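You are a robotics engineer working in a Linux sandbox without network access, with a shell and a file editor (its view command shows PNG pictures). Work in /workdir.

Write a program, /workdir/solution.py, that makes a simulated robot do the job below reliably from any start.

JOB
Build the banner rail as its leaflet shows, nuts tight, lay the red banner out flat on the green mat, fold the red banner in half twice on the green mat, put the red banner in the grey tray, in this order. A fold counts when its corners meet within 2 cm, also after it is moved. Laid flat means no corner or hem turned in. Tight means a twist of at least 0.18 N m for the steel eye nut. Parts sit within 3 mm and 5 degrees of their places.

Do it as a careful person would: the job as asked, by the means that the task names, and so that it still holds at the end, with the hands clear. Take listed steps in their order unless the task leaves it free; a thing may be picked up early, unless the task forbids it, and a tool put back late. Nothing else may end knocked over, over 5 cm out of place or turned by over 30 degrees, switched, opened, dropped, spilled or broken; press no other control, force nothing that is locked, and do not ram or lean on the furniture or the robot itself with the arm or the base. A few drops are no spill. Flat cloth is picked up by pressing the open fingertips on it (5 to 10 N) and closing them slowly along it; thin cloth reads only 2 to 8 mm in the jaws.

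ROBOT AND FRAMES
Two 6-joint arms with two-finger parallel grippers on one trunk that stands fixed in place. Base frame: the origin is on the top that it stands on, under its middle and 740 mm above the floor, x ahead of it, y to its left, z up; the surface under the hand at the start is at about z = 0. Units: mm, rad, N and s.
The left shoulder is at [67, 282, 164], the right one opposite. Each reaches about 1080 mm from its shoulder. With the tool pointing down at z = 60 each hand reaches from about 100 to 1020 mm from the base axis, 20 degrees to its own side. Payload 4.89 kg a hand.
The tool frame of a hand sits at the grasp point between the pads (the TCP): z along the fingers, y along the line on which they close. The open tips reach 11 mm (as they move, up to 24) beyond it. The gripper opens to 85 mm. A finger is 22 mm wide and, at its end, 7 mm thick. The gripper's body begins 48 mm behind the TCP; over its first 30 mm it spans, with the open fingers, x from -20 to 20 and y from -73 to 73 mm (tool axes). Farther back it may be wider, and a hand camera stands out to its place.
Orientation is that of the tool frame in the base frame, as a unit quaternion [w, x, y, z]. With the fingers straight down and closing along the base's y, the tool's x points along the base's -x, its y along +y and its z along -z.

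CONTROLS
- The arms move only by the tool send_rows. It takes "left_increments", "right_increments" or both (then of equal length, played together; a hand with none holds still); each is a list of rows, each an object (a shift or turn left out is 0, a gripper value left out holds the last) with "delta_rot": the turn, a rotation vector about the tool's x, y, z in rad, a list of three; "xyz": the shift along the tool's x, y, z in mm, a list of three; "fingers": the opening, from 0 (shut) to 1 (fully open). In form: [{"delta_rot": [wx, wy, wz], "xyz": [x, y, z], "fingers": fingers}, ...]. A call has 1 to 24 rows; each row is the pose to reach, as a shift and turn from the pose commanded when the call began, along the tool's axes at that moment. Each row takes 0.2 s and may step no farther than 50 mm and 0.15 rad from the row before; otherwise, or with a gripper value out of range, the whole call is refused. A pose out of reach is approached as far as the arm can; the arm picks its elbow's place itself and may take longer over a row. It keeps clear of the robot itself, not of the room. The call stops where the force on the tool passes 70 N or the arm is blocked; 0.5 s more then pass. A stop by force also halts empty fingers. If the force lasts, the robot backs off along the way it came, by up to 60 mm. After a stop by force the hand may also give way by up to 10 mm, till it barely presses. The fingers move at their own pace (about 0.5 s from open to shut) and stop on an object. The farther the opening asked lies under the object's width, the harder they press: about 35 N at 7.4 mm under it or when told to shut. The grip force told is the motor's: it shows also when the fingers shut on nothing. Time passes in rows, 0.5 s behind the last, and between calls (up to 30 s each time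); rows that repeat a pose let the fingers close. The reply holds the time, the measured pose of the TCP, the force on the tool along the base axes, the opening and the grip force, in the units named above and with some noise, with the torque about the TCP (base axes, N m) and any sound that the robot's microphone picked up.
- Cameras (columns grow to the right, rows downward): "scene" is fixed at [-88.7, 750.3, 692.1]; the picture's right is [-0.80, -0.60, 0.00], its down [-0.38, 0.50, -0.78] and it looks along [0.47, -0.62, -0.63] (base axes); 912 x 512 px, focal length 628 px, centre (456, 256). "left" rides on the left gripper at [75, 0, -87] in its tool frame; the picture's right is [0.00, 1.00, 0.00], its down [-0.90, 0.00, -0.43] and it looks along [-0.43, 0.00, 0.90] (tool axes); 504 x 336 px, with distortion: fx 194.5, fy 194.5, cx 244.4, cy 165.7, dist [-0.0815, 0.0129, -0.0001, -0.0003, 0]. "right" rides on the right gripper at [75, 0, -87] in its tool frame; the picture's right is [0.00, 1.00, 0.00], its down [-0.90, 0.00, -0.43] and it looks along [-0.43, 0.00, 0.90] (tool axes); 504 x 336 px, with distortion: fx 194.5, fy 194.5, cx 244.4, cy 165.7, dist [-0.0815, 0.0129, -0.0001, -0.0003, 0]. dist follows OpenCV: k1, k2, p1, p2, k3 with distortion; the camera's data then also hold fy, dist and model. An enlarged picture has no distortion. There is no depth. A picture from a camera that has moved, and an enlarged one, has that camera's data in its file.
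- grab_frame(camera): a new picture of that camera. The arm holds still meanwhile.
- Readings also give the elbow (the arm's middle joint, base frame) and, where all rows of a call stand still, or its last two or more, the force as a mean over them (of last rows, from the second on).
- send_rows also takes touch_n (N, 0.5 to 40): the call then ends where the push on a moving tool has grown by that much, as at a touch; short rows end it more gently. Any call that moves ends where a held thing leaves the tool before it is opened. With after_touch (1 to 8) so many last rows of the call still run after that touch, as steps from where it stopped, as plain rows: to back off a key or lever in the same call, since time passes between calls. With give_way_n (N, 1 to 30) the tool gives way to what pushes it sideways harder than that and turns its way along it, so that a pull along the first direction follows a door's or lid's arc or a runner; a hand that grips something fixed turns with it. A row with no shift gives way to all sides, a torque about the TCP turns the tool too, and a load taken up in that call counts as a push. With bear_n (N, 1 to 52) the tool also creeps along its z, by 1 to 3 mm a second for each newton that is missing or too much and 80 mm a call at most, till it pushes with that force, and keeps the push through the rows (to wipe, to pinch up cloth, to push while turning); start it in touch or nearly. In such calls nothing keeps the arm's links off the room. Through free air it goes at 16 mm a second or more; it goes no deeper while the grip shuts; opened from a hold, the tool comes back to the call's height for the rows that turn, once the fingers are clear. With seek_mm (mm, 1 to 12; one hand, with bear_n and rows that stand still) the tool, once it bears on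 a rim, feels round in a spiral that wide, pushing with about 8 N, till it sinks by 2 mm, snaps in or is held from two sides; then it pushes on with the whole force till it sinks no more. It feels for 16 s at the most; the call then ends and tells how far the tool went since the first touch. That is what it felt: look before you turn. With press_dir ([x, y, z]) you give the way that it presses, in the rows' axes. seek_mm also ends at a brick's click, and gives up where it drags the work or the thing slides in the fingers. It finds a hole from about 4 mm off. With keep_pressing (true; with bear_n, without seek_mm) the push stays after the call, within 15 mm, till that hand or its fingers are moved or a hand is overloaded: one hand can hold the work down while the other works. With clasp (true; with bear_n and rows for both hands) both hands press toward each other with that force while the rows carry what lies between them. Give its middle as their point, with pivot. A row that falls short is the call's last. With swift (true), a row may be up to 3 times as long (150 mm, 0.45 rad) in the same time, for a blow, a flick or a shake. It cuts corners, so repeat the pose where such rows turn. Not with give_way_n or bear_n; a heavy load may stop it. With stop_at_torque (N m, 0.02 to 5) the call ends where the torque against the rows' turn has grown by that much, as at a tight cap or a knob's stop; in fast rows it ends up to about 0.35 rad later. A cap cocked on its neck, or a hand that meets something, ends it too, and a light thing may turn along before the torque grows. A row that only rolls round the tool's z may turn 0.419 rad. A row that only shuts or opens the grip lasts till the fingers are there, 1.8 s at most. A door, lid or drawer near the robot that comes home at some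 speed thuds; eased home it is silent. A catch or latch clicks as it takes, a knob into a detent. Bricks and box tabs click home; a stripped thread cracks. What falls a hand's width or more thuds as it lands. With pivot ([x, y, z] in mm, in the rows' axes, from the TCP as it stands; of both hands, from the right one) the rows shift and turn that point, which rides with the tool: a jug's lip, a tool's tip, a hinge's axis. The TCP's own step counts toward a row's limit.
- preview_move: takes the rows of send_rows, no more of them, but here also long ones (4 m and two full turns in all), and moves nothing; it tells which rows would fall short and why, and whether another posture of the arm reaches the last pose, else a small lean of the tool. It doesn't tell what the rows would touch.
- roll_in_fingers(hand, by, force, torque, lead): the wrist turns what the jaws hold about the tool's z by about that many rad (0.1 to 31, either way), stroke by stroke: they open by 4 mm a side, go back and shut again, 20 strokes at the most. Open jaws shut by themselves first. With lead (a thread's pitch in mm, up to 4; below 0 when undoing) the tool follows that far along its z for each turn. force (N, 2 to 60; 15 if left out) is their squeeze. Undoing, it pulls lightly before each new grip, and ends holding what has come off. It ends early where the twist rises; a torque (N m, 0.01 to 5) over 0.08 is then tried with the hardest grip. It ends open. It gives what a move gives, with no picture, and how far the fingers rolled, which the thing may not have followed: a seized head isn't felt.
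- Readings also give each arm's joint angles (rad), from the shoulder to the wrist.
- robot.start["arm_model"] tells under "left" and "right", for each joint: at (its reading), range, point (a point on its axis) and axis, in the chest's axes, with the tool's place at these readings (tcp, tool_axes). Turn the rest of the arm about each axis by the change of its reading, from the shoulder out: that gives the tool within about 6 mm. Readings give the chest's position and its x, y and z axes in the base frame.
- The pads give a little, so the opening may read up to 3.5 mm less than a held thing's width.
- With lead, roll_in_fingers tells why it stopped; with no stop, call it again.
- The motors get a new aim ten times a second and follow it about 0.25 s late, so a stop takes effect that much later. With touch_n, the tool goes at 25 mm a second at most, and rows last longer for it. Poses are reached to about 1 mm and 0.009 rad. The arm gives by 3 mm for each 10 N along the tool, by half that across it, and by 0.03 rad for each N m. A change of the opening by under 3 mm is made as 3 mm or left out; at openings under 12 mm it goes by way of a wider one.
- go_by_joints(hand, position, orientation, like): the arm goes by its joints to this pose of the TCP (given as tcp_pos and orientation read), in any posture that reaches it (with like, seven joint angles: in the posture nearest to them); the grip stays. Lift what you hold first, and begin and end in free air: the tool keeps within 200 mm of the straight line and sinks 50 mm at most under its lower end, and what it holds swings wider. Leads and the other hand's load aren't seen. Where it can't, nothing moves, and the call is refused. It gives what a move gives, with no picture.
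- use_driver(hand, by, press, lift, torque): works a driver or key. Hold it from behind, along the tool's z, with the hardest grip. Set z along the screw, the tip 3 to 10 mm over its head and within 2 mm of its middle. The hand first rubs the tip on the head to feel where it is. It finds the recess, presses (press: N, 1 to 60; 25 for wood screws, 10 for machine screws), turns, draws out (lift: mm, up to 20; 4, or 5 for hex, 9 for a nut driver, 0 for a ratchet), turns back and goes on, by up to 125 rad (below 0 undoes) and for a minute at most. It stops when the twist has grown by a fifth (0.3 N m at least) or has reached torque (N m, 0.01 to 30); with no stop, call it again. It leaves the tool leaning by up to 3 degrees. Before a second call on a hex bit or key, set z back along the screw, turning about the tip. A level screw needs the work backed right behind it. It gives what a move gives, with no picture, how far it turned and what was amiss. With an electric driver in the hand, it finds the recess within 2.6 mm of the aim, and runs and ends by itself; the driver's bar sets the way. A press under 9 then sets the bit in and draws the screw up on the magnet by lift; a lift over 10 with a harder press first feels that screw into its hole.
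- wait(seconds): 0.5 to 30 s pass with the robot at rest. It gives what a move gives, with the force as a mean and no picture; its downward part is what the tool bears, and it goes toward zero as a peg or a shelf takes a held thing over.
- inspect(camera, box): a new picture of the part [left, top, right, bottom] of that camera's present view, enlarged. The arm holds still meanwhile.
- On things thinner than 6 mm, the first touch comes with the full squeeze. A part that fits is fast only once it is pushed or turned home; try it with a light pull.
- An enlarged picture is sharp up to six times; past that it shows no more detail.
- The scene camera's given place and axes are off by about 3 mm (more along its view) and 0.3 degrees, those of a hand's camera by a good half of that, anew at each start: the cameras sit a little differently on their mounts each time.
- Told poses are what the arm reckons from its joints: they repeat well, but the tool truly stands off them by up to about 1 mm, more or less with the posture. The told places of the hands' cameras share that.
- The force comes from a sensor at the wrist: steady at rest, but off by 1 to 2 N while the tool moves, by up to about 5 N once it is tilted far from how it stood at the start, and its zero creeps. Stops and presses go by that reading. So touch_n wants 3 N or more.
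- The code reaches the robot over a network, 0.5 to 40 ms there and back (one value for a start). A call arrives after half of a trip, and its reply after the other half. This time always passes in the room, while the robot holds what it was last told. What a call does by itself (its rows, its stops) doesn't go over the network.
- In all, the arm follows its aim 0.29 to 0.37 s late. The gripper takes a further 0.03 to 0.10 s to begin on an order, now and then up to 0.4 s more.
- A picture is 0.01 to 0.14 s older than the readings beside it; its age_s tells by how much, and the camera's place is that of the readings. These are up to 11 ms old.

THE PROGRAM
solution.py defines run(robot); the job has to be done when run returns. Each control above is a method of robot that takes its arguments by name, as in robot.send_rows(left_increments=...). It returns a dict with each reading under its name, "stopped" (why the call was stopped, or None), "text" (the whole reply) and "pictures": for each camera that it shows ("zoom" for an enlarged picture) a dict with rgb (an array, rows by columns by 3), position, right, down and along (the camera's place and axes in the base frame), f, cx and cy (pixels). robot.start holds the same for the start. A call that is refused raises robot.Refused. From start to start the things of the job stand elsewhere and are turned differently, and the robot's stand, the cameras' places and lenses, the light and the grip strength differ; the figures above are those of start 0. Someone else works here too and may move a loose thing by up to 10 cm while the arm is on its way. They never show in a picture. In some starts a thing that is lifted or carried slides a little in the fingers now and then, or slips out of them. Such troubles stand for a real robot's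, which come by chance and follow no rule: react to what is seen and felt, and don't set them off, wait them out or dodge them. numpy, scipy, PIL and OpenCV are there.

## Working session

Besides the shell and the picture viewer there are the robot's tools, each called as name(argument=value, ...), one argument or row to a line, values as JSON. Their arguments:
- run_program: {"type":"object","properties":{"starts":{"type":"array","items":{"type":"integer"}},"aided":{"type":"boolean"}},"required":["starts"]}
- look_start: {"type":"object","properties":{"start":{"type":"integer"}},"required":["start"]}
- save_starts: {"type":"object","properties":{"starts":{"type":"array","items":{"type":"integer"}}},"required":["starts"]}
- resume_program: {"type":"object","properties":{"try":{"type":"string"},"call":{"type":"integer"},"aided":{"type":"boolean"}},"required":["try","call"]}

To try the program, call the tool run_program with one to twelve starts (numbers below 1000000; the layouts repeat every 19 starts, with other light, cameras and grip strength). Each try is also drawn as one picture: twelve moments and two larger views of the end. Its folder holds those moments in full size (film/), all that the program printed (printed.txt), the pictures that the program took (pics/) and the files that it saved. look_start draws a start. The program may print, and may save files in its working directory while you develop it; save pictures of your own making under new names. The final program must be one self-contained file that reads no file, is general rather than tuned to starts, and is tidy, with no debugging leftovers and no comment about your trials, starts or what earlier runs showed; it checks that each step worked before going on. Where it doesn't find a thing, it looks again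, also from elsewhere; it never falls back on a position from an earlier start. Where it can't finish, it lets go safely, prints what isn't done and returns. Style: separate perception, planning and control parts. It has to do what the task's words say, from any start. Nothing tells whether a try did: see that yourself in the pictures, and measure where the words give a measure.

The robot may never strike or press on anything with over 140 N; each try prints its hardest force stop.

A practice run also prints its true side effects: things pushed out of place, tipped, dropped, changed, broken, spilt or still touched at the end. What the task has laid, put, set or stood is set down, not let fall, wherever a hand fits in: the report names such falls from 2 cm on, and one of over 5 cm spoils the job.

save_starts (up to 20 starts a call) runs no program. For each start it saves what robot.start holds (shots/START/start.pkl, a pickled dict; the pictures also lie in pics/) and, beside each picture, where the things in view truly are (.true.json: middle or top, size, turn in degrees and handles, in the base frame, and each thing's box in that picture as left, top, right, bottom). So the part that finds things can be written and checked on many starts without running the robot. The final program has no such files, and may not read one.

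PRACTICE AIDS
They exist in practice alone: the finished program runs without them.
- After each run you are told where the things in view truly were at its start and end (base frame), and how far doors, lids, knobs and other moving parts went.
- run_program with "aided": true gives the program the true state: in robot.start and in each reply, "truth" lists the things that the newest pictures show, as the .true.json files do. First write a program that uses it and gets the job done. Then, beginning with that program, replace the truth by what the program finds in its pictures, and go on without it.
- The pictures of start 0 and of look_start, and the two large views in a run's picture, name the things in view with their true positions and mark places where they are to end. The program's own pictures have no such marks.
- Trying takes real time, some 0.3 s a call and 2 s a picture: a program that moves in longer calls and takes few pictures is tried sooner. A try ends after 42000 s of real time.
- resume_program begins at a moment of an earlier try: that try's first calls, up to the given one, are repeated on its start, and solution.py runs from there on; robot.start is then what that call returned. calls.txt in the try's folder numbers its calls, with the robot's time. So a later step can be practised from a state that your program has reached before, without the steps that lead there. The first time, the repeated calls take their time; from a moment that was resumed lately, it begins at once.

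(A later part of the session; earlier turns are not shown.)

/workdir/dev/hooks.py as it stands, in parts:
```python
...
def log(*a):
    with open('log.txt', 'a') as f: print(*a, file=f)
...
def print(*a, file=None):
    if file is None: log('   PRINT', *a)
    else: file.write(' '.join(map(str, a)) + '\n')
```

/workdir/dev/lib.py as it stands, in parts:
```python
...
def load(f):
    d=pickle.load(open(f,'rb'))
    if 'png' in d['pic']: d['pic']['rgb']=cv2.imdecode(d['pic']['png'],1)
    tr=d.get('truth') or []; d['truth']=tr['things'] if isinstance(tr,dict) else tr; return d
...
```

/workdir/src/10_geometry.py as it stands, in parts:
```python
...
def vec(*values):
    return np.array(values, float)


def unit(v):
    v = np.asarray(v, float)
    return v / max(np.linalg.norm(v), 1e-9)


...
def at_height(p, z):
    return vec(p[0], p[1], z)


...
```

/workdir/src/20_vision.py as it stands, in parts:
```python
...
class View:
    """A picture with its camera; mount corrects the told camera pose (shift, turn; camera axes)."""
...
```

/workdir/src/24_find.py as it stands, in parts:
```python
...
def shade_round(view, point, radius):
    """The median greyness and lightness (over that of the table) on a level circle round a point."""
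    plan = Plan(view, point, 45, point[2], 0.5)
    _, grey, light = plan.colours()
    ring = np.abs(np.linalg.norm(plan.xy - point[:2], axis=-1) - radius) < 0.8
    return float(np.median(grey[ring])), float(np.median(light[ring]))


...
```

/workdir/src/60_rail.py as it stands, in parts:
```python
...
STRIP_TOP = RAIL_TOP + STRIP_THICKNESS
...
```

```bash
cd /workdir; cat src/24_find.py; cat dev/f2.py dev/v4.py; ls dev
```

```text
class Box:
    """A level rectangle: centre, heading of its long side and size."""

    def __init__(self, xy, angle, size):
        self.xy, self.angle, self.size = np.asarray(xy, float), angle, np.asarray(size, float)
        self.basis = np.array([direction(angle), across(direction(angle))])

    def point(self, along, side=0.0):
        return self.xy + vec(along, side) @ self.basis

    def local(self, points):
        return (np.asarray(points, float)[..., :2] - self.xy) @ self.basis.T

    def outside(self, points):
        """How far the points lie outside; below 0 within."""
        return (np.abs(self.local(points)) - self.size / 2).max(-1)


def box_round(plan, mask):
    (x, y), size, degrees = cv2.minAreaRect(np.argwhere(mask)[:, ::-1].astype(np.float32))
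    angle = heading(plan.basis[0]) + math.radians(degrees) + (math.pi / 2 if size[0] < size[1] else 0)
    return Box(plan.point((x, y)), wrap(angle, math.pi), (vec(max(size), min(size)) + 1) * plan.pitch)


def find_mat(views):
    plans = [Plan(view, vec(380, 0), vec(450, 700), MAT_TOP, 2.0) for view in views]
    green = np.any([plan.seen & (plan.colours()[0] < -0.4) for plan in plans], 0)
    green = largest(morph(morph(green, cv2.MORPH_CLOSE, 2), cv2.MORPH_OPEN, 3))
    if green.any():
        box = box_round(plans[0], green)
        if np.abs(box.size - MAT_SIZE).max() < 25:
            return Box(box.xy, wrap(box.angle - math.pi / 2, math.pi) + math.pi / 2, MAT_SIZE)
    return None


def find_leaflet(view, mat):
    """The ground under the leaflet's stand, which rises from the box's near side; None if unseen."""
    plan = Plan(view, mat.xy + vec(250, 250), vec(200, 400), 0.0, 2.0)
    hues, grey, light = plan.colours()
    paper = morph(plan.seen & (grey > 0.5) & (light > 0.2) & (np.abs(hues) < 0.3), cv2.MORPH_CLOSE, 4)
    paper = largest(morph(paper, cv2.MORPH_OPEN, 11))
    rows = np.flatnonzero(paper.any(1))
    if len(rows) < 60:
        return None
    front = plan.point(np.c_[paper.argmax(1)[rows], rows])
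    front = front[front[:, 0] < np.percentile(front[:, 0], 30) + 15]
    dx, dy, x, y = cv2.fitLine(front.astype(np.float32), cv2.DIST_L1, 0, 0.01, 0.01).ravel()
    edge = Box((x, y), wrap(math.atan2(dy, dx) - math.pi / 2, math.pi) + math.pi / 2, (0, 0))
    span = edge.local(front)[:, 0]
    return Box(edge.point((span.max() + span.min()) / 2, -LEAFLET_DEPTH / 2), edge.angle,
               (np.ptp(span) + 20, LEAFLET_DEPTH))


def find_bar(views, z, size, bright):
    """The best match for a long grey bar, bright or dark, whose top lies at this height."""
    pitch, total, count = 2.5, 0.0, 0.0
    for view in views:
        plan = Plan(view, vec(330, 150), 560, z, pitch)
        hues, grey, light = plan.colours()
        match = np.clip(2.5 * grey - 0.9, 0, 1) * (np.abs(hues) < 0.3) * ((light > 0.22) == bright)
        total, count = total + match * plan.seen, count + plan.seen
    image = np.where(count > 0, total / np.maximum(count, 1), 0.5).astype(np.float32)
    middle, (length, width) = image.shape[0] // 2, np.round(size / pitch).astype(int)
    best = (0.0, None)
    for degrees in np.arange(-90, 90, 1.5):
        spin = cv2.getRotationMatrix2D((middle, middle), degrees, 1)
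        turned = cv2.warpAffine(image, spin, image.shape)
        flank, gap = cv2.blur(turned, (length + 1, 3)), width // 2 + 5
        scores = cv2.blur(turned, (length + 1, width | 1)) - np.maximum(np.roll(flank, gap, 0), np.roll(flank, -gap, 0))
        if scores.max() > best[0]:
            xy = plan.point(cv2.invertAffineTransform(spin) @ np.r_[peak(scores), 1])
            best = (scores.max(), Box(xy, math.radians(degrees), size))
    return best[1] if best[0] > 0.5 else None


def find_specks(view, centre, half, covered, posts):
    """Places of small things that stand out from the table or the mat, clear of covered boxes and of posts."""
    plan = Plan(view, centre, half, 6.0, 1.0)
    hues, grey, light = plan.colours()
    mat, table = hues < -0.4, (np.abs(hues) < 0.25) & (np.abs(grey) < 0.3)
    ground = morph(plan.seen & (mat | table), cv2.MORPH_OPEN, 4)
    banner = morph(morph(hues > 0.35, cv2.MORPH_OPEN, 4), cv2.MORPH_DILATE, 8)
    inside = morph(hull(ground), cv2.MORPH_ERODE, 3) & ~banner
    for box in covered:
        inside &= box.outside(plan.xy) > 0
    for base in ARM_BASE.values():
        inside &= np.linalg.norm(plan.xy - base, axis=-1) > 85
    for top in posts:
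        shadow = np.zeros(inside.shape, np.uint8)
        cv2.line(shadow, *map(tuple, plan.cast([at_height(top, RAIL_TOP), top]).tolist()), 1, 44)
        inside &= shadow == 0
    odd = morph(inside & (grey > 0.35) & (np.abs(hues) < 0.3), cv2.MORPH_OPEN, 1)
    labels, _ = ndimage.label(morph(odd, cv2.MORPH_CLOSE, 4))
    specks = []
    for index, window in enumerate(ndimage.find_objects(labels), 1):
        pixels = np.argwhere(labels[window] == index)[:, ::-1] + (window[1].start, window[0].start)
        size = sorted(cv2.minAreaRect(pixels.astype(np.float32))[1])
        if len(pixels) > 70 and size[0] > 7 and 12 < size[1] < 60:
            specks.append(plan.point(pixels.mean(0)))
    return specks


def shade_round(view, point, radius):
    """The median greyness and lightness (over that of the table) on a level circle round a point."""
    plan = Plan(view, point, 45, point[2], 0.5)
    _, grey, light = plan.colours()
    ring = np.abs(np.linalg.norm(plan.xy - point[:2], axis=-1) - radius) < 0.8
    return float(np.median(grey[ring])), float(np.median(light[ring]))


def is_white(view, part):
    top = at_height(part.xy, part.floor + (SPACER_HEIGHT if part.kind == "flat spacer" else 2 * SPACER_RADIUS))
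    grey, light = shade_round(view, top, 6.0 if part.kind == "flat spacer" else 2.5)
    return grey > 0.4 and light > 0.35


PART_PERIODS = {"flat spacer": 0.0, "tipped spacer": math.pi, "lying nut": 2 * math.pi, "standing nut": math.pi}


def fit_part(view, xy, floor, reach=14.0):
    """The spacer or nut whose silhouette and outline best explain what lies near xy, or None."""
    plan = Plan(view, xy, reach + 32, floor + 8, 0.6)
    hues, grey, _ = plan.colours()
    odd = (np.clip(2 * grey - 0.3, 0, 1) * np.clip((0.55 - np.abs(hues)) / 0.2, 0, 1) * plan.seen).astype(np.float32)
    evidence, cut = 1.4 * odd - 0.4, int(reach / plan.pitch)
    found = []
    for kind, period in PART_PERIODS.items():
        leads = []
        for angle in np.arange(0, period + 0.01, 0.15):
            pattern = part_silhouette(plan, kind, xy, angle, floor)[cut:-cut, cut:-cut]
            scores = cv2.matchTemplate(evidence, pattern, cv2.TM_CCORR) / math.sqrt(pattern.sum() * 400) * plan.pitch
            leads.append((scores.max(), angle, *(xy + (peak(scores) - cut) * plan.pitch)))
        cover, angle, x, y = max(leads)
        angles = angle + vec(-0.15, 0, 0.15) if period else (0.0,)
        seen = fit_outline(view, part_outline(kind, floor), vec(x, y), 2.5, angles, 0.8)
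        seen.kind, seen.floor = kind, floor
        merit = seen.score + 0.5 * cover
        if seen.score > 0.25 and merit > 0.37 and ("nut" in kind or is_white(view, seen)):
            found.append((merit, seen))
    return max(found, key=lambda entry: entry[0])[1] if found else None

def print(*a, file=None):
    if file is None: log('   PRINT', *a)
    else: file.write(' '.join(map(str, a)) + '\n')
def banner():
    for t in TRUTH.get('now', []):
        if t['name']=='red banner': return t
def corners(): return np.array(banner()['own_corners'],float)
def spread():
    t=banner()
    if not t: return -1
    c=corners(); return max(norm(a-b) for a in c for b in c)
def pairs():
    t=banner()
    if not t: return -1
    c=corners(); d=lambda i,j:norm(c[i]-c[j])
    return min(max(d(0,1),d(2,3)),max(d(0,3),d(1,2)))
def logc(tag):
    t=banner()
    if t: log('   C',tag,*[f1(c).replace('.0','') for c in t['own_corners']],'open',t['lies_open'],'top',t['top_z'])
def after(owner,name,fn):
    f0=getattr(owner,name)
    def _w(*a,**k):
        r=f0(*a,**k); fn(a,r); return r
    setattr(owner,name,_w)
def before(owner,name,fn):
    f0=getattr(owner,name)
    def _w(*a,**k):
        fn(a); return f0(*a,**k)
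    setattr(owner,name,_w)
def showp(p): return '[%s %s in%.0f yaw%.2f]'%(p.hand[0],f1(p.spot),math.degrees(heading(p.inward)),p.yaw)
def _survey(a,r):
    logc('survey'); t=banner(); tag=''
    if t: tag='/S%.0f'%spread() if spread()<80 else '/P%.0f'%pairs() if pairs()<70 else '/o%.2f'%t['lies_open'] if isinstance(t['lies_open'],float) else ''
    log('   = STEP survey area %.2f%s'%(r.area/BANNER_SIZE.prod(),tag))
after(Fingers,'survey',_survey)
after(Sheet,'__init__',lambda a,r:log('   = sheet sides',f1(a[0].sides),'gaps',f1(a[0].gaps),'dents',f1(a[0].dents),'skew %.0f'%a[0].skew,*map(f1,a[0].corners)))
before(Fingers,'pinch',lambda a:log('   = pinch',*map(showp,a[1])))
after(Fingers,'pinch',lambda a,r:logc('pinched %s'%r))
before(Fingers,'unpinch',lambda a:logc('laid'))
before(Fingers,'draw_off',lambda a:logc('laid'))
before(Fingers,'back_off',lambda a:logc('laid'))
after(Folder,'find_flap',lambda a,r:log('   = flap',f1(r.origin),'half %.1f'%r.half,f1(r.places['left']),'P%.0f'%pairs()))
before(Fingers,'slide',lambda a:log('   = slide',*['%s%s+%s'%(s.hand[0],f1(s.spot),f1(s.shift)) for s in a[1]]))
after(Spreader,'smooth',lambda a,r:r and log('   = '+a[0].tried[-1][:3].upper()))
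after(Spreader,'tauten',lambda a,r:logc('taut %.0f'%r))
after(Spreader,'take_first_corner',lambda a,r:log('   = COR'))
after(Spreader,'take_opposite_corner',lambda a,r:log('   = OPP' if r else '   = NOOPP'))
after(Spreader,'take_next_corner',lambda a,r:log('   = NXT%.0f'%math.degrees(a[1].slant) if r else '   = NONXT'))
after(Spreader,'by_hem',lambda a,r:r and log('   = HEM%+d'%a[0].held_side))
after(Spreader,'look_from_left',lambda a,r:(logc('look'),r and log('   = tips',*['%s k%.1f d%.0f'%(f1(t.xy),cornerness(t),norm(at_height(t.xy,4)-a[0].fingers.tips('right'))) for t in r.tips()])))
before(Folder,'first_fold',lambda a:log('   = FLAT'))
before(Folder,'second_fold',lambda a:log('   = FOLD2'))
before(Stower,'stow',lambda a:log('   = STOW'))
after(Stower,'survey',lambda a,r:(logc('tray'),log('   = END/S%.0f'%spread())))
VERB=[0]
_c1=Arms.call
def _call2(self,control,**k):
    r=_c1(self,control,**k)
    if VERB[0] and control=='send_rows': logc('v')
    return r
_call2.__name__='_call'
Arms.call=_call2
for o,n in ((Folder,'first_fold'),(Folder,'second_fold'),(Stower,'stow')):
    before(o,n,lambda a:VERB.__setitem__(0,1))
before(Fingers,'look_over',lambda a:VERB.__setitem__(0,0)); after(Stower,'find_tray',lambda a,r:VERB.__setitem__(0,1))
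def shot(arms,tag,cams=('scene','left','right')):
    for cam in cams:
        r=arms.robot.grab_frame(camera=cam); cv2.imwrite('x_%03d_%s_%s.png'%(CALLN[0],tag,cam),np.asarray(r['pictures'][cam]['rgb'])[...,::-1])
def variants(robot): pass
def go(robot):
    arms=Arms(robot); eyes=Eyes(arms); scene=Scene(); variants(robot)
    arms.travel({'left':(vec(400,400,330),tool(0)),'right':OVERVIEW},330)
    view=eyes.whole('right'); scene.mat=mat=find_mat([view]); scene.leaflet=arms.leaflet=find_leaflet(view,mat)
    scene.tray=find_tray(view,beside(mat),vec(260,200)); log('mat',show(mat),'tray',show(scene.tray))
    scene.rail=Box(on_mat(mat,0,335),0,RAIL_SIZE)
    BannerJob(arms,eyes,scene).do(); log('DONE')
LIMIT[0]=215
run=guarded(go)
after(Folder,'find_near_corner',lambda a,r:log('   = near',f1(r),'drift',f1(r-a[1].near_corner())))
after(Stower,'clamp',lambda a,r:(log('   = WID%.1f'%a[0].arms.width('right')),shot(a[0].arms,'clamped',('right',))))
after(Stower,'raise_fold',lambda a,r:shot(a[0].arms,'arch',('right',)))
before(Packet,'clamping',lambda a:shot(TRUTH['arms'],'under',('right',)))
before(Stower,'stow',lambda a:TRUTH.__setitem__('arms',a[0].arms))
after(BannerJob,'is_stowed',lambda a,r:log('   = STOWED%d'%r))
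before(Fingers,'find_raised_corner',lambda a:TRUTH.__setitem__('ears',[]))
after(Cloth,'tip_near',lambda a,r:TRUTH.get('ears',[]).append(r.gap))
after(Fingers,'find_raised_corner',lambda a,r:(log('   = raised',r,f1(TRUTH['ears'])),r is not None and log('   = EAR')))
an1.py
an10.py
an11.py
an12.py
an13.py
an14.py
an15.py
an16.py
an2.py
an3.py
an4.py
an5.py
an6.py
an7.py
an8.py
an9.py
base0.py
bg.sh
build.sh
c1.py
c2.py
c3.py
c4.py
c5.py
cl.py
cu.py
devlib.py
e2.py
e3.py
e4.py
e5.py
e6.py
e7.py
e8.py
e9.py
f1.py
f2.py
f2a.py
f3.py
f4.py
fv.py
g1.py
g2.py
g3.py
g4.py
g5.py
g6.py
g7.py
g8.py
g8_047.py
g8_048.py
g8_049.py
g8_050.py
g8_052.py
g8_053.py
g8_054.py
g8_hem.py
g8_spine2.py
g9.py
glib.py
gm.sh
hooks.py
hp.py
last.sh
lib.py
mk.sh
mock.py
pk.py
pv.py
r1.py
r2.py
sc.py
sheet.py
sim.py
st.py
sv.py
sv2.py
t1.py
t2.py
t3.py
t4.py
t5.py
t6.py
t7.py
t8.py
t9.py
tc1.py
tm.py
tr.py
tt1.py
tt2.py
v1.py
v2.py
v3.py
v4.py
```

```bash
cd /workdir; grep -v "  pic \|fit_part\|look_down\|search<" runs/058_start307/log.txt | cut -c1-200 | sed -n 60,170p; cat runs/058_start307/*.txt | grep -i "strip\|rail" | grep -v "^[0-9]\|   =" | head -20
```

```text
112 110.6 grip<take touch_n=8 r(308.7,230.3,39.8) F(0.1,-0.8,1.6) T0.00 j1.04 w42.3 STOP the force on the tool changed by as much as w
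113 112.2 let_go<grip  r(308.7,230.4,39.8) F(-0.1,-0.4,0.6) T-0.01 j1.04 w46.5 
114 113.4 let_go<grip  r(308.5,230.0,89.3) F(0.0,-0.5,0.0) T-0.04 j1.04 w46.5 
   = find_bar [box (381.3,185.3) 0.0 (300.0,30.0)]
   = find_bar [box (308.6,227.6) 0.0 (300.0,28.0)]
   = find_bar [box (322.8,185.3) 0.0 (300.0,30.0)]
   = find_bar [box (308.5,229.7) -1.5 (300.0,28.0)]
   PRINT trying again: the fingers missed the strip
130   no can_follow<choose_grasp right hand would fall short: row 13, 14, 15 (row 13: joint 6 at its end (1 is at the shoulder); short by 8.0 m
   = choose_grasp [grasp strip right o0 yaw3.12 lean0.00>0.00]
   = look_at_stud ((207.8,185.6) False True)
   = look_at_stud ((437.8,184.8) False True)
   = measure_strip [strip (308.5,230.1) -2 s1.00]
   = choose_grasp [grasp strip right o0 yaw-0.03 lean0.00>0.00]
141 138.4 take<fit_strip  r(308.9,229.8,80.6) F(0.0,-0.2,0.4) T-0.01 j1.03 w42.3 
143 139.5 grip<take  r(308.7,229.6,61.3) F(0.0,-0.2,0.6) T-0.01 j1.04 w42.3 
144 141.4 grip<take touch_n=8 r(308.7,230.0,39.6) F(0.2,-1.2,1.5) T-0.01 j1.04 w42.3 STOP the force on the tool changed by as much as w
145 143.0 let_go<grip  r(308.7,230.0,39.7) F(-0.1,-0.7,0.5) T-0.01 j1.04 w46.5 
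146 144.2 let_go<grip  r(308.3,229.9,89.2) F(0.1,-0.4,-0.5) T-0.01 j1.04 w46.5 
   = find_bar [box (381.3,185.1) 0.0 (300.0,30.0)]
   = find_bar [box (308.7,227.5) 0.0 (300.0,28.0)]
   = find_bar [box (322.9,185.2) 0.0 (300.0,30.0)]
   = find_bar [box (308.4,229.5) -1.5 (300.0,28.0)]
   PRINT trying again: the fingers missed the strip
161   no can_follow<choose_grasp right hand would fall short: row 13, 14, 15 (row 13: joint 6 at its end (1 is at the shoulder); short by 8.0 m
162   no can_follow<choose_grasp right hand would fall short: row 13, 14, 15 (row 13: joint 6 at its end (1 is at the shoulder); short by 7.0 m
   = choose_grasp [grasp strip right o0 yaw3.12 lean0.50>3.12]
164   no can_follow<choose_grasp right hand would fall short: row 13, 14, 15 (row 13: joint 6 at its end (1 is at the shoulder); short by 8.0 m
165   no can_follow<choose_grasp right hand would fall short: row 13, 14, 15 (row 13: joint 6 at its end (1 is at the shoulder); short by 7.0 m
   = choose_grasp [grasp strip right o0 yaw3.12 lean0.50>3.12]
167 158.5 take<fit_strip  r(271.1,230.1,76.1) F(1.1,-1.5,0.6) T0.08 j-1.93 w42.3 
169 159.6 grip<take  r(279.9,230.4,59.6) F(0.7,-1.4,0.5) T0.08 j-1.95 w42.3 
170 161.5 grip<take touch_n=8 r(291.0,229.9,41.1) F(1.5,-0.5,3.0) T0.11 j-1.96 w42.3 STOP the force on the tool changed by as much as w
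171 163.1 let_go<grip  r(290.3,230.1,40.9) F(0.8,-1.4,1.2) T0.11 j-1.96 w46.5 
172 164.2 let_go<grip  r(265.9,230.4,84.8) F(1.1,-1.0,0.2) T0.05 j-1.92 w46.5 
   = find_bar [box (381.2,184.9) 0.0 (300.0,30.0)]
   = find_bar [box (308.6,227.5) 0.0 (300.0,28.0)]
   = find_bar [box (323.3,185.1) 0.0 (300.0,30.0)]
   = find_bar [box (308.4,229.6) -1.5 (300.0,28.0)]
   PRINT trying again: the fingers missed the strip
188   no can_follow<choose_grasp right hand would fall short: row 13, 14, 15 (row 13: joint 6 at its end (1 is at the shoulder); short by 8.0 m
   = choose_grasp [grasp strip right o0 yaw3.12 lean0.50>6.26]
190   no can_follow<choose_grasp right hand would fall short: row 13, 14, 15 (row 13: joint 6 at its end (1 is at the shoulder); short by 8.0 m
   = choose_grasp [grasp strip right o0 yaw3.12 lean0.50>6.26]
192 180.5 take<fit_strip  r(346.0,228.9,75.7) F(-0.8,1.0,-0.1) T0.06 j-2.34 w42.3 
194 181.9 grip<take  r(336.6,228.7,58.8) F(-0.4,0.8,0.3) T0.07 j-2.33 w42.3 
195 183.8 grip<take touch_n=8 r(326.1,229.3,41.1) F(-0.2,0.7,1.6) T0.08 j-2.32 w42.3 STOP the force on the tool changed by as much as w
196 185.4 let_go<grip  r(326.1,229.2,41.1) F(-0.5,1.1,0.7) T0.07 j-2.33 w46.5 
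197 186.5 let_go<grip  r(351.2,228.5,84.3) F(-0.8,0.8,-0.4) T0.06 j-2.35 w46.5 
   = find_bar [box (381.2,184.9) 0.0 (300.0,30.0)]
   = find_bar [box (308.6,227.6) 0.0 (300.0,28.0)]
   = find_bar [box (323.2,185.0) 0.0 (300.0,30.0)]
   = find_bar [box (308.3,229.7) -1.5 (300.0,28.0)]
   PRINT trying again: the fingers missed the strip
212 203.4 clear_for<choose_grasp  r(379.3,-330.3,299.8) F(0.3,-0.4,0.3) T-0.01 j-0.14 w46.5 
   = choose_grasp [grasp strip left o0 yaw-0.03 lean0.00>0.00]
   = choose_grasp [grasp strip left o0 yaw-0.03 lean0.00>0.00]
215 207.1 take<fit_strip  l(307.5,229.0,82.1) F(-0.7,0.3,0.4) T0.01 j0.19 w42.3 
217 208.2 grip<take  l(307.6,228.9,62.0) F(-0.3,0.4,0.8) T0.00 j0.19 w42.3 
218 210.1 grip<take touch_n=8 l(308.0,228.7,40.1) F(-0.8,0.7,1.0) T0.00 j0.18 w42.3 STOP the force on the tool changed by as much as w
219 211.7 let_go<grip  l(308.0,229.1,40.0) F(-0.8,1.0,0.4) T0.02 j0.18 w45.8 
220 212.8 let_go<grip  l(308.2,229.0,89.9) F(-0.9,-0.1,-0.5) T-0.01 j0.18 w46.5 
221 216.7 clear_for<search  l(-238.9,794.9,352.4) F(-0.4,-0.3,0.1) T0.00 j-0.28 w46.5 
   = find_bar [box (381.2,185.0) 0.0 (300.0,30.0)]
   = find_bar [box (308.6,227.8) 0.0 (300.0,28.0)]
   = find_bar [box (323.4,185.0) 0.0 (300.0,30.0)]
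   = find_bar [box (308.3,229.7) -1.5 (300.0,28.0)]
   PRINT trying again: the fingers missed the strip
236   no can_follow<choose_grasp right hand would fall short: row 13, 14, 15 (row 13: joint 6 at its end (1 is at the shoulder); short by 8.0 m
   = choose_grasp [grasp strip right o0 yaw3.12 lean0.00>0.00]
   = look_at_stud ((208.5,185.2) False True)
   = look_at_stud ((438.3,185.0) False True)
   = measure_strip [strip (308.4,230.1) -2 s1.00]
   = choose_grasp [grasp strip right o0 yaw-0.03 lean0.00>0.00]
247 241.1 take<fit_strip  r(308.9,230.0,79.6) F(0.1,-0.5,0.4) T0.00 j1.04 w42.3 
249 242.2 grip<take  r(308.8,230.1,61.1) F(0.3,-0.6,0.3) T0.00 j1.04 w42.3 
250 244.2 grip<take touch_n=8 r(309.0,230.4,39.7) F(-0.1,-1.2,1.4) T-0.01 j1.04 w42.3 STOP the force on the tool changed by as much as w
251 245.8 let_go<grip  r(308.9,230.3,39.7) F(0.2,-0.6,0.1) T-0.01 j1.04 w46.5 
252 246.9 let_go<grip  r(308.1,229.5,89.1) F(0.2,-0.5,-0.5) T-0.02 j1.04 w46.5 
   = find_bar [box (381.2,184.8) 0.0 (300.0,30.0)]
   = find_bar [box (308.7,227.8) 0.0 (300.0,28.0)]
   = find_bar [box (323.4,184.9) 0.0 (300.0,30.0)]
   = find_bar [box (308.4,229.8) -1.5 (300.0,28.0)]
   PRINT trying again: the fingers missed the strip
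267 260.6 recover<let_go_safely  l(-239.1,794.6,352.3) F(-0.3,-0.4,0.0) T0.00 j-0.28 w43.0 r(230.1,168.8,359.6) F(0.5,0.2,0.1) T0.00 j-2.13 w43.8 
268 261.5 recover<let_go_safely  l(-239.1,794.6,352.3) F(-0.4,-0.4,0.0) T-0.01 j-0.28 w43.0 
269 262.4 recover<let_go_safely  r(230.1,168.9,359.6) F(0.5,0.2,0.1) T-0.01 j-2.13 w43.8 
   PRINT not done: the rail, and laying out, folding and putting away the banner (the strip is not on the rail)
DONE
real 358.3095598220825
   PRINT trying again: the fingers missed the strip
   PRINT trying again: the fingers missed the strip
   PRINT trying again: the fingers missed the strip
   PRINT trying again: the fingers missed the strip
   PRINT trying again: the fingers missed the strip
   PRINT trying again: the fingers missed the strip
   PRINT not done: the rail, and laying out, folding and putting away the banner (the strip is not on the rail)
```

```bash
cd /workdir; grep -H "held thing left" runs/*/log.txt | grep -v "carry<\|pinch<\|rise<\|unpinch\|press<\|draw_off\|back_off\|stow<\|clamp<\|recover<do" | cut -c6-150 | awk '{print $1,$2,$3,$4,$5}' | head -70; grep -n "RAIL_TOP\b.*=\|STUD_TOP.*=\|STRIP_THICKNESS.*=" src/22_shapes.py src/20_vision.py; sed -n 1,40p src/22_shapes.py
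```

```text
006_start1/log.txt:pinch L0 wig 44 dt=2.7
006_start1/log.txt:pinch L0 wig 44 dt=2.7
006_start2/log.txt:pinch A wig 56 dt=3.0
006_start5/log.txt:pinch L1 wig 44 dt=2.5
006_start5/log.txt:pinch L1 wig 44 dt=2.5
006_start6/log.txt:pinch L0 rise 44 dt=2.6
006_start6/log.txt:pinch L0 rise 44 dt=2.6
009_start13/log.txt:up 99.0 r [259.4, 411.0,
009_start13/log.txt:turn 167.2 r [201.5, 185.0,
013_start2/log.txt:123 151.9 stand_up<fetch l(375.5,118.5,56.0) F(0.3,-0.1,0.6)
014_start6/log.txt:181 277.8 set_aside<fetch r(386.8,173.5,47.6) F(-0.3,-0.3,0.0)
014_start6/log.txt:196 292.0 thread_on<fit_nut r(412.5,218.6,134.8) F(-0.2,-0.2,0.2)
014_start6/log.txt:230 340.2 thread_on<fit_nut r(401.9,202.6,133.4) F(-0.5,-0.2,0.2)
016_start0/log.txt:44 43.1 grip<take r(348.1,297.4,57.5) F(0.5,-0.1,0.0)
016_start13/log.txt:168 261.4 stand_up<fetch l(322.6,67.2,56.5) F(-0.2,0.1,0.0)
016_start8/log.txt:172 247.2 grip<take r(281.0,344.9,58.7) F(0.1,0.5,0.0)
022_start0/log.txt:50 69.4 lay<by_diagonal l(488.6,106.7,33.5) F(0.6,-0.6,0.1)
022_start1/log.txt:54 76.8 by_diagonal<spread r(355.1,97.5,451.1) F(-0.2,0.1,0.4)
022_start5/log.txt:49 66.8 lay<by_diagonal l(496.1,102.7,33.6) F(0.0,-0.1,0.2)
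022_start7/log.txt:37 47.0 press_and_stroke<pinch bear_n=7 l(355.0,5.6,30.0)
022_start9/log.txt:28 38.9 lay<by_diagonal l(488.9,120.0,33.3) F(-0.2,0.1,0.6)
027_start11/log.txt:23 192.8 lower<go l(378.1,58.7,73.9) F(-0.5,-0.1,0.3)
027_start11/log.txt:30 206.7 lower<go l(379.0,60.3,74.0) F(-0.5,0.3,0.2)
030_start89/log.txt:117 176.5 square<go bear_n=20 r(391.3,-521.0,33.4)
036_start100/log.txt:149 224.1 stand_up<fetch r(309.5,255.0,140.7) F(0.9,-0.4,-0.2)
036_start100/log.txt:165 239.8 grip<take r(259.6,283.1,55.8) F(0.6,-0.3,-0.3)
036_start102/log.txt:46 48.3 thread_on<fit_strip r(368.7,240.5,89.2) F(-0.6,0.4,0.7)
036_start104/log.txt:179 247.8 stand_up<fetch r(382.2,115.2,141.2) F(-0.1,0.6,-0.8)
036_start109/log.txt:160 256.6 stand_up<fetch l(320.8,70.4,67.7) F(0.9,0.4,-0.4)
036_start113/log.txt:47 48.1 grip<take r(369.2,307.0,58.3) F(-0.4,-0.4,-0.3)
036_start113/log.txt:197 294.9 grip<take r(387.4,116.6,61.3) F(-0.5,0.5,-0.3)
036_start113/log.txt:214 310.1 grip<take r(395.9,121.4,61.1) F(-1.3,0.2,0.3)
036_start99/log.txt:100 115.1 stand_up<fetch r(244.8,39.2,142.7) F(0.5,-0.8,1.6)
058_start301/log.txt:123 156.5 grip<take r(370.0,119.8,75.8) F(0.8,0.3,-0.2)
058_start301/log.txt:209 318.6 grip<take r(369.1,120.7,76.5) F(-0.6,-0.4,-0.5)
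058_start304/log.txt:154 245.2 stand_up<fetch l(411.6,126.9,100.2) F(0.0,0.4,0.5)
058_start305/log.txt:45 47.3 grip<take r(273.8,327.9,58.7) F(0.2,-0.1,-0.4)
058_start307/log.txt:46 47.9 thread_on<fit_strip r(322.6,186.4,87.5) F(0.1,0.3,-0.1)
058_start307/log.txt: PRINT trying again: a
058_start307/log.txt:80 80.0 thread_on<fit_strip r(322.6,185.6,86.9) F(-0.1,0.4,0.3)
058_start307/log.txt: PRINT trying again: a
058_start309/log.txt:102 115.8 stand_up<fetch r(339.9,274.8,140.5) F(1.0,1.2,0.1)
058_start309/log.txt: PRINT trying again: a
058_start309/log.txt:124 143.0 stand_up<fetch l(366.5,120.5,63.4) F(-0.2,0.3,0.4)
058_start310/log.txt:210 337.1 set_aside<fetch r(384.6,170.9,48.2) F(0.4,0.7,0.8)
058_start310/log.txt: PRINT trying again: a
058_start310/log.txt:234 366.2 stand_up<fetch l(366.9,169.7,67.7) F(0.6,0.7,0.1)
058_start310/log.txt:251 385.6 grip<take r(357.9,117.2,62.1) F(0.3,-0.6,0.2)
src/22_shapes.py:8:RAIL_SIZE, RAIL_TOP = vec(300, 30), 24.5
src/22_shapes.py:9:STUD_OFFSET, STUD_TOP = 115.0, 51.0
src/22_shapes.py:10:STRIP_SIZE, STRIP_THICKNESS = vec(300, 28), 9.0

# ======================================================================================
# Perception: the parts of the rail kit
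# ======================================================================================

MAT_SIZE, MAT_TOP = vec(560, 340), 3.0
LEAFLET_DEPTH, LEAFLET_SLOPE = 195.0, 1.38
RAIL_SIZE, RAIL_TOP = vec(300, 30), 24.5
STUD_OFFSET, STUD_TOP = 115.0, 51.0
STRIP_SIZE, STRIP_THICKNESS = vec(300, 28), 9.0
SPACER_RADIUS, SPACER_HEIGHT = 9.0, 10.0
NUT_RADIUS, NUT_BASE_HEIGHT = 11.0, 10.2
EYE_HEIGHT, EYE_RADIUS, EYE_WIRE = 24.4, 11.4, 2.9
NUT_DROOP = math.radians(17)


def stud(foot_z):
    def shape(eye, xy, angle):
        top = at_height(xy, STUD_TOP)
        return np.vstack([cylinder(eye, at_height(xy, foot_z), top - 0.7 * UP, 3.0, gap=0.4),
                          circle(top, UP, 2.2, 0.4)])
    return shape


def strip_end(floor):
    """The end of the strip that angle points to, placed by its hole."""
    def shape(eye, xy, angle):
        hole, along = at_height(xy, floor + STRIP_THICKNESS), at_height(direction(angle), 0)
        side, end = np.cross(UP, along) * STRIP_SIZE[1] / 2, hole + along * (STRIP_SIZE[0] / 2 - STUD_OFFSET)
        return np.vstack([circle(hole, UP, 3.7, 0.4), line(end - side, end + side, 1.0)]
                         + [line(hole + s - 25 * along, end + s, 2.0) for s in (side, -side)])
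    return shape


def strip_sides(floor):
    def shape(eye, xy, angle):
        middle, along = at_height(xy, floor + STRIP_THICKNESS), at_height(direction(angle), 0)
        side = np.cross(UP, along) * STRIP_SIZE[1] / 2
        return np.vstack([line(middle + s - 20 * along, middle + s + 20 * along) for s in (side, -side)])
    return shape
```

```bash
cd /workdir; cat dev/lib.py; cat > /tmp/t_stud.py <<'E'
import sys,re,glob,os
sys.path.insert(0,'/workdir/dev')
from lib import *
for d in sorted(glob.glob('/workdir/runs/058_start*')):
    L=open(d+'/log.txt').read().split('\n'); out=[]; rail=None
    studs=[]
    for i,l in enumerate(L):
        m=re.match(r'\s+= look_at_stud \(\(([-\d.]+),([-\d.]+)\) (\w+) (\w+)',l)
        if m:
            pic=L[i-1].split()[-1]; studs.append((vec(float(m[1]),float(m[2])),m[3],m[4],pic))
    mid=(studs[0][0]+studs[1][0])/2
    for xy,a,b,pic in studs[:8]:
        D=pickle.load(open(d+'/'+pic+'.pkl','rb')); p=D['pic']; p['rgb']=cv2.imdecode(p['png'],1)
        v=View(p,D['mount'])
        r=[shade_round(v,at_height(xy+s*22*unit(mid-xy),STRIP_TOP),4.0)[1] for s in (1,-1)]
        out.append('%s %.2f/%.2f'%(a[0],*r))
    print(d[-3:],*out)
E
python /tmp/t_stud.py
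```

```text
import glob,pickle,sys,os,time,json
src=''.join(open(f).read() for f in sorted(glob.glob('/workdir/src/*.py')))
exec(compile(src,'src','exec'),globals())
def load(f):
    d=pickle.load(open(f,'rb'))
    if 'png' in d['pic']: d['pic']['rgb']=cv2.imdecode(d['pic']['png'],1)
    tr=d.get('truth') or []; d['truth']=tr['things'] if isinstance(tr,dict) else tr; return d
def tru(d,name): return [t for t in d['truth'] if name in t['name']]
def draw(view,edges,im=None,col=(0,255,0)):
    im=cv2.resize(view.rgb[:,:,::-1],None,fx=2,fy=2,interpolation=cv2.INTER_CUBIC) if im is None else im
    for p in view.project(edges[:,:3]): cv2.circle(im,tuple(int(round(v*2+0.5)) for v in p),1,col,-1)
    return im
def crop(view,im,P,half,size=260):
    c=view.project(P)*2; w=half*view.scale(P)*2
    return cv2.warpAffine(im,np.array([[size/2/w,0,size/2-c[0]*size/2/w],[0,size/2/w,size/2-c[1]*size/2/w]]),(size,size))
def label(im,t):
    for k,l in enumerate(t.split('\n')): cv2.putText(im,l,(3,13+14*k),0,0.42,(0,255,255),1)
    return im
def sheet(ims,cols,out='/workdir/view/a.png'):
    H=max(i.shape[0] for i in ims); W=max(i.shape[1] for i in ims)
    ims=[np.pad(i,((0,H-i.shape[0]),(0,W-i.shape[1]),(0,0))) for i in ims]
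    while len(ims)%cols: ims.append(ims[0]*0)
    cv2.imwrite(out,np.vstack([np.hstack(ims[i:i+cols]) for i in range(0,len(ims),cols)]))
np.set_printoptions(precision=2,suppress=True,linewidth=160)
def alltruth(R):
    T={}
    for f in sorted(glob.glob(R+'/*.pkl')):
        for t in load(f)['truth']: T[(t['name'],tuple(t.get('centre',t.get('top'))))]=t
    return {'truth':list(T.values())}
def rail_of(d): return np.array([t for t in d['truth'] if t['name']=='banner rail'][0]['centre'])
def view_of(d): return View(d['pic'],d['mount'] if d.get('mount') is not None else np.zeros(6))
300 F 0.31/1.06 F 0.70/0.45 T -0.71/-0.08 T -0.35/-0.54 T -0.70/-0.08 T -0.34/-0.54 T -0.35/-0.55
301 F 0.56/0.96 F 0.68/0.58 T -0.61/-0.15 T -0.38/-0.47 T -0.57/-0.15 T -0.38/-0.47 T -0.38/-0.47 T -0.38/-0.47
302 F 0.48/0.92 F 0.66/0.55 T -0.66/-0.18 T -0.36/-0.47 T -0.65/-0.16 T -0.36/-0.48 T -0.36/-0.47 T -0.36/-0.48
303 F 0.46/0.95 F 0.66/0.49 T -0.62/-0.17 T -0.38/-0.54 T -0.64/-0.17 T -0.39/-0.55 T -0.38/-0.54
304 F 0.26/1.15 F 0.76/0.50 T -0.81/-0.08 T -0.35/-0.53 T -0.78/-0.07 T -0.35/-0.54 T -0.35/-0.54 T -0.36/-0.54
305 F 0.52/0.97 F 0.65/0.55 F 0.54/0.97 F 0.65/0.55 T -0.66/-0.12 T -0.37/-0.49 T -0.61/-0.12 T -0.37/-0.49
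306 F 0.51/1.04 F 0.72/0.58 T -0.62/-0.12 T -0.38/-0.51 T -0.60/-0.12 T -0.38/-0.51 T -0.39/-0.52
307 F 0.46/0.99 F 0.64/0.46 F 0.50/1.03 F 0.64/0.46 F 0.49/1.04 F 0.63/0.46 F 0.47/1.04 F 0.63/0.46
308 F 0.40/1.04 F 0.67/0.45 T -0.65/-0.05 T -0.36/-0.53 T -0.64/-0.08 T -0.37/-0.55 T -0.37/-0.53
309 F 0.47/0.98 F 0.71/0.55 T -0.63/-0.10 T -0.37/-0.53 T -0.61/-0.12 T -0.37/-0.53 T -0.37/-0.53
310 F 0.59/0.92 F 0.74/0.69 T -0.53/-0.15 T -0.24/-0.35 T -0.53/-0.16 T -0.25/-0.34 T -0.33/-0.42 T -0.34/-0.42
311 F 0.33/1.00 F 0.62/0.46 T -0.75/-0.06 T -0.34/-0.51 T -0.66/-0.07 T -0.37/-0.51 T -0.35/-0.51
```

```bash
cd /workdir; grep -n "STOP" runs/058_start309/log.txt | grep -v "changed by\|left the tool\|torque" | cut -c1-260; for r in runs/05[5-8]_start*; do grep -H "STOP" $r/log.txt | grep -v "changed by\|left the tool\|torque" | cut -c6-250; done | head -20; ls runs/058_start309 | grep -v pkl | head -20
```

```text
203:162 208.5 thread_on<fit_nut bear_n=8 seek_mm=3 r(258.6,237.5,89.7) F(1.0,0.2,7.6) T0.01 j-2.16 w5.9 STOP it sank and bears again, or is held from two 
283:233 353.9 thread_on<fit_nut bear_n=8 seek_mm=3 r(487.6,237.5,88.5) F(0.4,1.1,7.5) T0.01 j-2.41 w5.9 STOP it sank and bears again, or is held from two 
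554:411 676.7 press<slide bear_n=8 l(298.6,156.6,28.7) F(-0.9,-0.3,-0.9) T-0.04 j-1.12 w14.0 r(283.5,-218.8,29.8) F(0.0,1.3,0.9) T-0.02 j0.27 w14.0 STOP the force on the tool passed its limit at 87 
055_start245/log.txt:56 89.9 press<slide bear_n=8 l(279.1,139.6,29.5) F(0.4,0.0,1.5) T-0.01 j-1.05 w14.1 r(282.1,-244.2,29.8) F(0.4,-0.2,0.9) T-0.01 j0.18 w14.1 STOP the force on the tool passed its limit at 87 
055_start245/log.txt:63 98.4 press<slide bear_n=8 l(276.9,139.0,29.0) F(0.7,-0.3,1.2) T0.00 j-1.04 w14.1 r(281.6,-245.8,29.8) F(0.5,0.2,0.6) T-0.02 j0.17 w14.1 STOP the force on the tool passed its limit at 96 
055_start245/log.txt:70 106.9 press<slide bear_n=8 l(277.1,140.0,29.6) F(-0.1,0.0,1.2) T0.01 j-1.05 w14.1 r(282.3,-245.6,29.2) F(-0.1,0.0,1.1) T-0.01 j0.17 w14.1 STOP the force on the tool passed its limit at 95 
055_start245/log.txt:77 115.4 press<slide bear_n=8 l(276.7,141.4,29.4) F(0.7,0.0,0.6) T0.00 j-1.05 w14.1 r(280.1,-245.6,29.4) F(0.6,0.7,0.2) T-0.01 j0.17 w14.1 STOP the force on the tool passed its limit at 80 
058_start300/log.txt:77 92.7 thread_on<fit_spacer bear_n=8 seek_mm=3 r(487.9,232.3,58.7) F(0.2,-0.8,6.6) T0.00 j0.83 w17.6 STOP it sank and bears again, or is held from two 
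058_start300/log.txt:111 151.6 thread_on<fit_nut bear_n=8 seek_mm=3 r(256.9,237.9,89.9) F(0.3,-0.6,7.7) T0.00 j-2.15 w6.0 STOP it sank and bears again, or is held from two 
058_start301/log.txt:142 186.6 thread_on<fit_nut bear_n=8 seek_mm=3 r(256.8,236.0,90.0) F(-0.4,-0.3,7.3) T0.01 j-2.16 w5.9 STOP it sank and bears again, or is held from two 
058_start301/log.txt:229 349.5 thread_on<fit_nut bear_n=8 seek_mm=3 r(486.2,237.8,90.2) F(0.2,-0.1,7.3) T0.01 j-2.41 w5.9 STOP it sank and bears again, or is held from two 
058_start302/log.txt:136 160.8 thread_on<fit_nut bear_n=8 seek_mm=3 r(254.8,234.6,88.6) F(-0.1,-0.4,7.3) T-0.02 j-2.15 w6.1 STOP it sank and bears again, or is held from two 
058_start302/log.txt:228 323.7 thread_on<fit_nut bear_n=8 seek_mm=3 r(485.5,234.3,89.3) F(-0.8,0.0,7.3) T0.00 j-2.42 w6.1 STOP it sank and bears again, or is held from two 
058_start303/log.txt:114 145.8 thread_on<fit_nut bear_n=8 seek_mm=3 r(258.0,235.9,89.5) F(-0.7,-1.0,6.8) T0.03 j-2.16 w6.1 STOP it sank and bears again, or is held from two 
058_start304/log.txt:110 145.2 thread_on<fit_nut bear_n=8 seek_mm=3 r(261.7,237.6,90.4) F(1.1,0.2,7.2) T0.01 j-2.16 w6.0 STOP it sank and bears again, or is held from two 
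058_start305/log.txt:98 109.9 thread_on<fit_spacer bear_n=8 seek_mm=3 r(256.8,233.1,58.7) F(0.3,-1.2,6.2) T0.00 j1.07 w17.3 STOP it sank and bears again, or is held from two 
058_start305/log.txt:113 130.3 thread_on<fit_spacer bear_n=8 seek_mm=3 r(486.3,235.1,59.2) F(-0.9,-0.3,6.0) T0.01 j0.82 w17.3 STOP it sank and bears again, or is held from two 
058_start305/log.txt:220 331.0 thread_on<fit_nut bear_n=8 seek_mm=3 r(488.7,237.7,90.3) F(0.3,-0.0,7.3) T0.00 j-2.41 w6.1 STOP it sank and bears again, or is held from two 
058_start306/log.txt:156 191.4 thread_on<fit_nut bear_n=8 seek_mm=3 r(255.2,233.3,89.6) F(0.2,-0.4,6.3) T0.01 j-2.17 w5.9 STOP it sank and bears again, or is held from two 
058_start308/log.txt:65 75.0 thread_on<fit_spacer bear_n=8 seek_mm=3 r(205.8,184.8,58.7) F(-0.4,-0.6,6.1) T0.01 j1.12 w17.9 STOP it sank and bears again, or is held from two 
058_start308/log.txt:113 152.4 thread_on<fit_nut bear_n=8 seek_mm=3 r(207.8,185.0,89.8) F(-0.4,-0.7,7.6) T-0.03 j-2.13 w6.1 STOP it sank and bears again, or is held from two 
058_start308/log.txt:173 284.1 thread_on<fit_nut bear_n=8 seek_mm=3 r(435.2,185.6,89.3) F(-0.7,0.1,7.4) T0.00 j-2.41 w6.1 STOP it sank and bears again, or is held from two 
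058_start309/log.txt:162 208.5 thread_on<fit_nut bear_n=8 seek_mm=3 r(258.6,237.5,89.7) F(1.0,0.2,7.6) T0.01 j-2.16 w5.9 STOP it sank and bears again, or is held from two 
calls.txt
film
film.png
log.txt
pics
printed.txt
solution.py
```

```bash
cd /workdir; sed -n '405,414p' runs/058_start309/calls.txt | cut -c1-400; sed -n 540,562p runs/058_start309/log.txt | cut -c1-260; echo; sed -n 68,86p runs/055_start245/log.txt | cut -c1-240; ls runs/058_start309/film runs/058_start309/pics | head -30
```

```text
405 669.2 s send_rows
406 671.4 s send_rows
407 671.4 s inspect
408 673.7 s send_rows
409 673.7 s inspect
410 675.0 s send_rows
411 676.7 s send_rows
412 677.9 s send_rows
413 680.1 s send_rows
414 680.1 s inspect
402   pic 085_expect_unmoved
403 666.0 come_down<slide  l(473.2,142.7,33.0) F(-0.1,0.3,0.0) T-0.01 j-1.25 w14.0 r(508.9,-213.6,32.4) F(-0.3,1.1,-0.4) T0.01 j0.15 w14.0 
404 668.1 press<slide bear_n=8 l(493.2,153.1,29.6) F(-1.7,-4.3,6.4) T0.03 j-1.29 w14.0 r(508.7,-227.3,28.7) F(-0.6,7.2,7.0) T0.02 j0.12 w14.7 
405 669.2 rise<slide  l(492.8,153.9,69.3) F(-0.1,0.1,-1.4) T-0.01 j-1.29 w14.0 r(508.1,-227.4,68.4) F(-0.3,1.4,-1.1) T0.00 j0.13 w14.0 
   = STR
406 671.4 look_over<survey  l(396.6,340.2,279.8) F(0.0,0.4,-0.7) T-0.01 j-0.16 w44.1 r(346.8,-100.4,370.0) F(-0.4,1.1,-0.6) T0.00 j0.53 w44.1 
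407   pic 086_survey
   C survey (500,119,4) (276,187,4) (262,-249,12) (537,-245,4) open 0.94 top 20.0
   = STEP survey area 0.97/o0.94
   = sheet sides (419.6,255.1,438.0,282.5) gaps (15.2,2.0,1.9,1.6) dents (20.1,14.0,6.2,2.1) skew 5 (521.4,175.4) (266.5,186.5) (254.1,-251.3) (536.5,-244.0)
   = slide l(298.0,157.2)+(-50.2,-12.9) r(283.3,-219.9)+(-22.1,-12.8)
408 673.7 come_over<come_down  l(297.9,157.3,102.5) F(0.0,0.3,-0.7) T0.00 j-1.12 w19.9 r(282.7,-219.2,102.1) F(-0.2,1.1,-0.1) T0.01 j0.28 w19.9 
409   pic 087_expect_unmoved
410 675.0 come_down<slide  l(298.0,157.1,33.0) F(-0.4,0.2,-0.7) T-0.01 j-1.12 w14.0 r(283.1,-219.5,33.0) F(-0.4,1.1,-0.3) T0.00 j0.27 w14.0 
411 676.7 press<slide bear_n=8 l(298.6,156.6,28.7) F(-0.9,-0.3,-0.9) T-0.04 j-1.12 w14.0 r(283.5,-218.8,29.8) F(0.0,1.3,0.9) T-0.02 j0.27 w14.0 STOP the force on the tool passed its limit at 87 
412 677.9 rise<slide  l(298.7,156.8,68.2) F(0.0,0.1,-1.2) T-0.02 j-1.12 w14.0 r(283.2,-218.9,68.7) F(-0.6,1.4,-1.1) T-0.01 j0.27 w14.0 
   = STR
413 680.1 look_over<survey  l(396.3,340.3,279.7) F(0.2,0.1,-0.9) T-0.03 j-0.17 w44.1 r(346.0,-100.0,369.5) F(-0.5,1.0,-0.7) T-0.02 j0.52 w44.1 
414   pic 088_survey
   C survey (500,119,4) (276,186,4) (261,-250,11) (537,-245,4) open 0.94 top 20.0
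   = STEP survey area 0.97/o0.94
   = sheet sides (416.6,256.4,438.9,282.3) gaps (14.7,2.4,2.1,2.8) dents (12.2,15.8,5.4,2.1) skew 7 (522.5,172.7) (266.5,187.1) (254.6,-251.6) (536.8,-243.6)
   = pinch [r (268.0,-212.7) in92 yaw0.03]

44 72.2 wipe<smooth  r(532.1,-266.5,30.7) F(-0.1,-0.4,-0.2) T0.00 j-2.31 w0.0 
45 73.9 press<wipe bear_n=8 r(532.5,-266.7,28.1) F(-0.9,-0.2,6.8) T0.01 j-2.31 w0.0 
46 75.0 wipe<smooth  r(532.1,-267.1,78.1) F(0.5,0.0,-0.4) T-0.02 j-2.31 w30.0 
47 77.1 come_over<wipe  l(331.0,84.7,105.4) F(1.3,1.5,0.1) T0.13 j-0.12 w20.3 r(295.3,-222.6,104.4) F(0.8,-0.3,0.2) T-0.02 j-0.49 w19.9 
48 79.4 wipe<smooth  l(267.6,144.1,33.6) F(1.7,1.2,0.3) T0.12 j-0.15 w0.0 r(254.2,-264.1,32.4) F(1.0,0.3,0.3) T-0.02 j-0.60 w0.0 
49 81.1 press<wipe bear_n=8 l(265.6,145.4,30.5) F(1.5,-0.1,6.4) T0.12 j-0.15 w0.0 r(254.0,-264.2,29.5) F(-0.6,-0.3,8.2) T-0.03 j-0.61 w0.0 
50 82.9 wipe<smooth  l(265.3,145.9,81.1) F(0.8,0.2,0.0) T0.02 j-0.15 w30.0 r(254.1,-264.3,80.1) F(0.3,-0.4,-0.4) T-0.03 j-0.61 w30.0 
   = WIP
51 84.6 look_over<survey  l(403.5,339.1,279.5) F(0.4,-0.6,0.1) T0.00 j-0.16 w44.1 r(352.5,-101.1,369.7) F(0.1,-0.6,-0.3) T-0.02 j0.51 w44.1 
52   pic 012_survey
   C survey (526,170,5) (258,155,4) (254,-264,4) (527,-264,4) open 0.98 top 17.0
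   = STEP survey area 1.00/o0.98
   = sheet sides (435.9,279.3,419.9,273.7) gaps (2.3,2.1,1.1,1.4) dents (8.6,4.6,11.8,3.1) skew 12 (538.6,172.7) (259.6,157.3) (262.9,-262.6) (536.6,-263.2)
   = slide l(278.0,138.8)+(-2.1,17.7) r(280.7,-244.9)+(-7.3,-0.4)
53 86.8 come_over<come_down  l(277.6,139.1,102.9) F(0.7,0.4,0.4) T0.00 j-1.05 w19.9 r(280.5,-244.3,103.2) F(0.5,0.0,0.0) T0.00 j0.18 w19.9 
54   pic 013_expect_unmoved
55 88.2 come_down<slide  l(278.4,139.0,32.8) F(0.7,-0.2,0.4) T0.01 j-1.05 w14.1 r(281.1,-244.6,32.9) F(0.6,0.0,0.2) T0.00 j0.18 w14.1 
56 89.9 press<slide bear_n=8 l(279.1,139.6,29.5) F(0.4,0.0,1.5) T-0.01 j-1.05 w14.1 r(282.1,-244.2,29.8) F(0.4,-0.2,0.9) T-0.01 j0.18 w14.1 STOP the force on the tool passed its limit at 87 
57 91.0 rise<slide  l(278.8,139.1,69.4) F(0.1,-0.6,0.0) T0.00 j-1.05 w14.1 r(281.7,-244.3,68.6) F(0.2,-0.2,-0.8) T-0.01 j0.18 w14.1 
runs/058_start309/film:
00_0s.png
01_28s.png
02_65s.png
03_91s.png
04_128s.png
05_160s.png
06_236s.png
07_296s.png
08_417s.png
09_517s.png
10_677s.png
11_735s.png

runs/058_start309/pics:
000_left.json
000_left.png
000_right.json
000_right.png
000_scene.json
000_scene.png
001_left.json
001_left.png
002_right.json
002_right.png
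004_right.json
004_right.png
006_zoom.json
006_zoom.png
007_zoom.json
```

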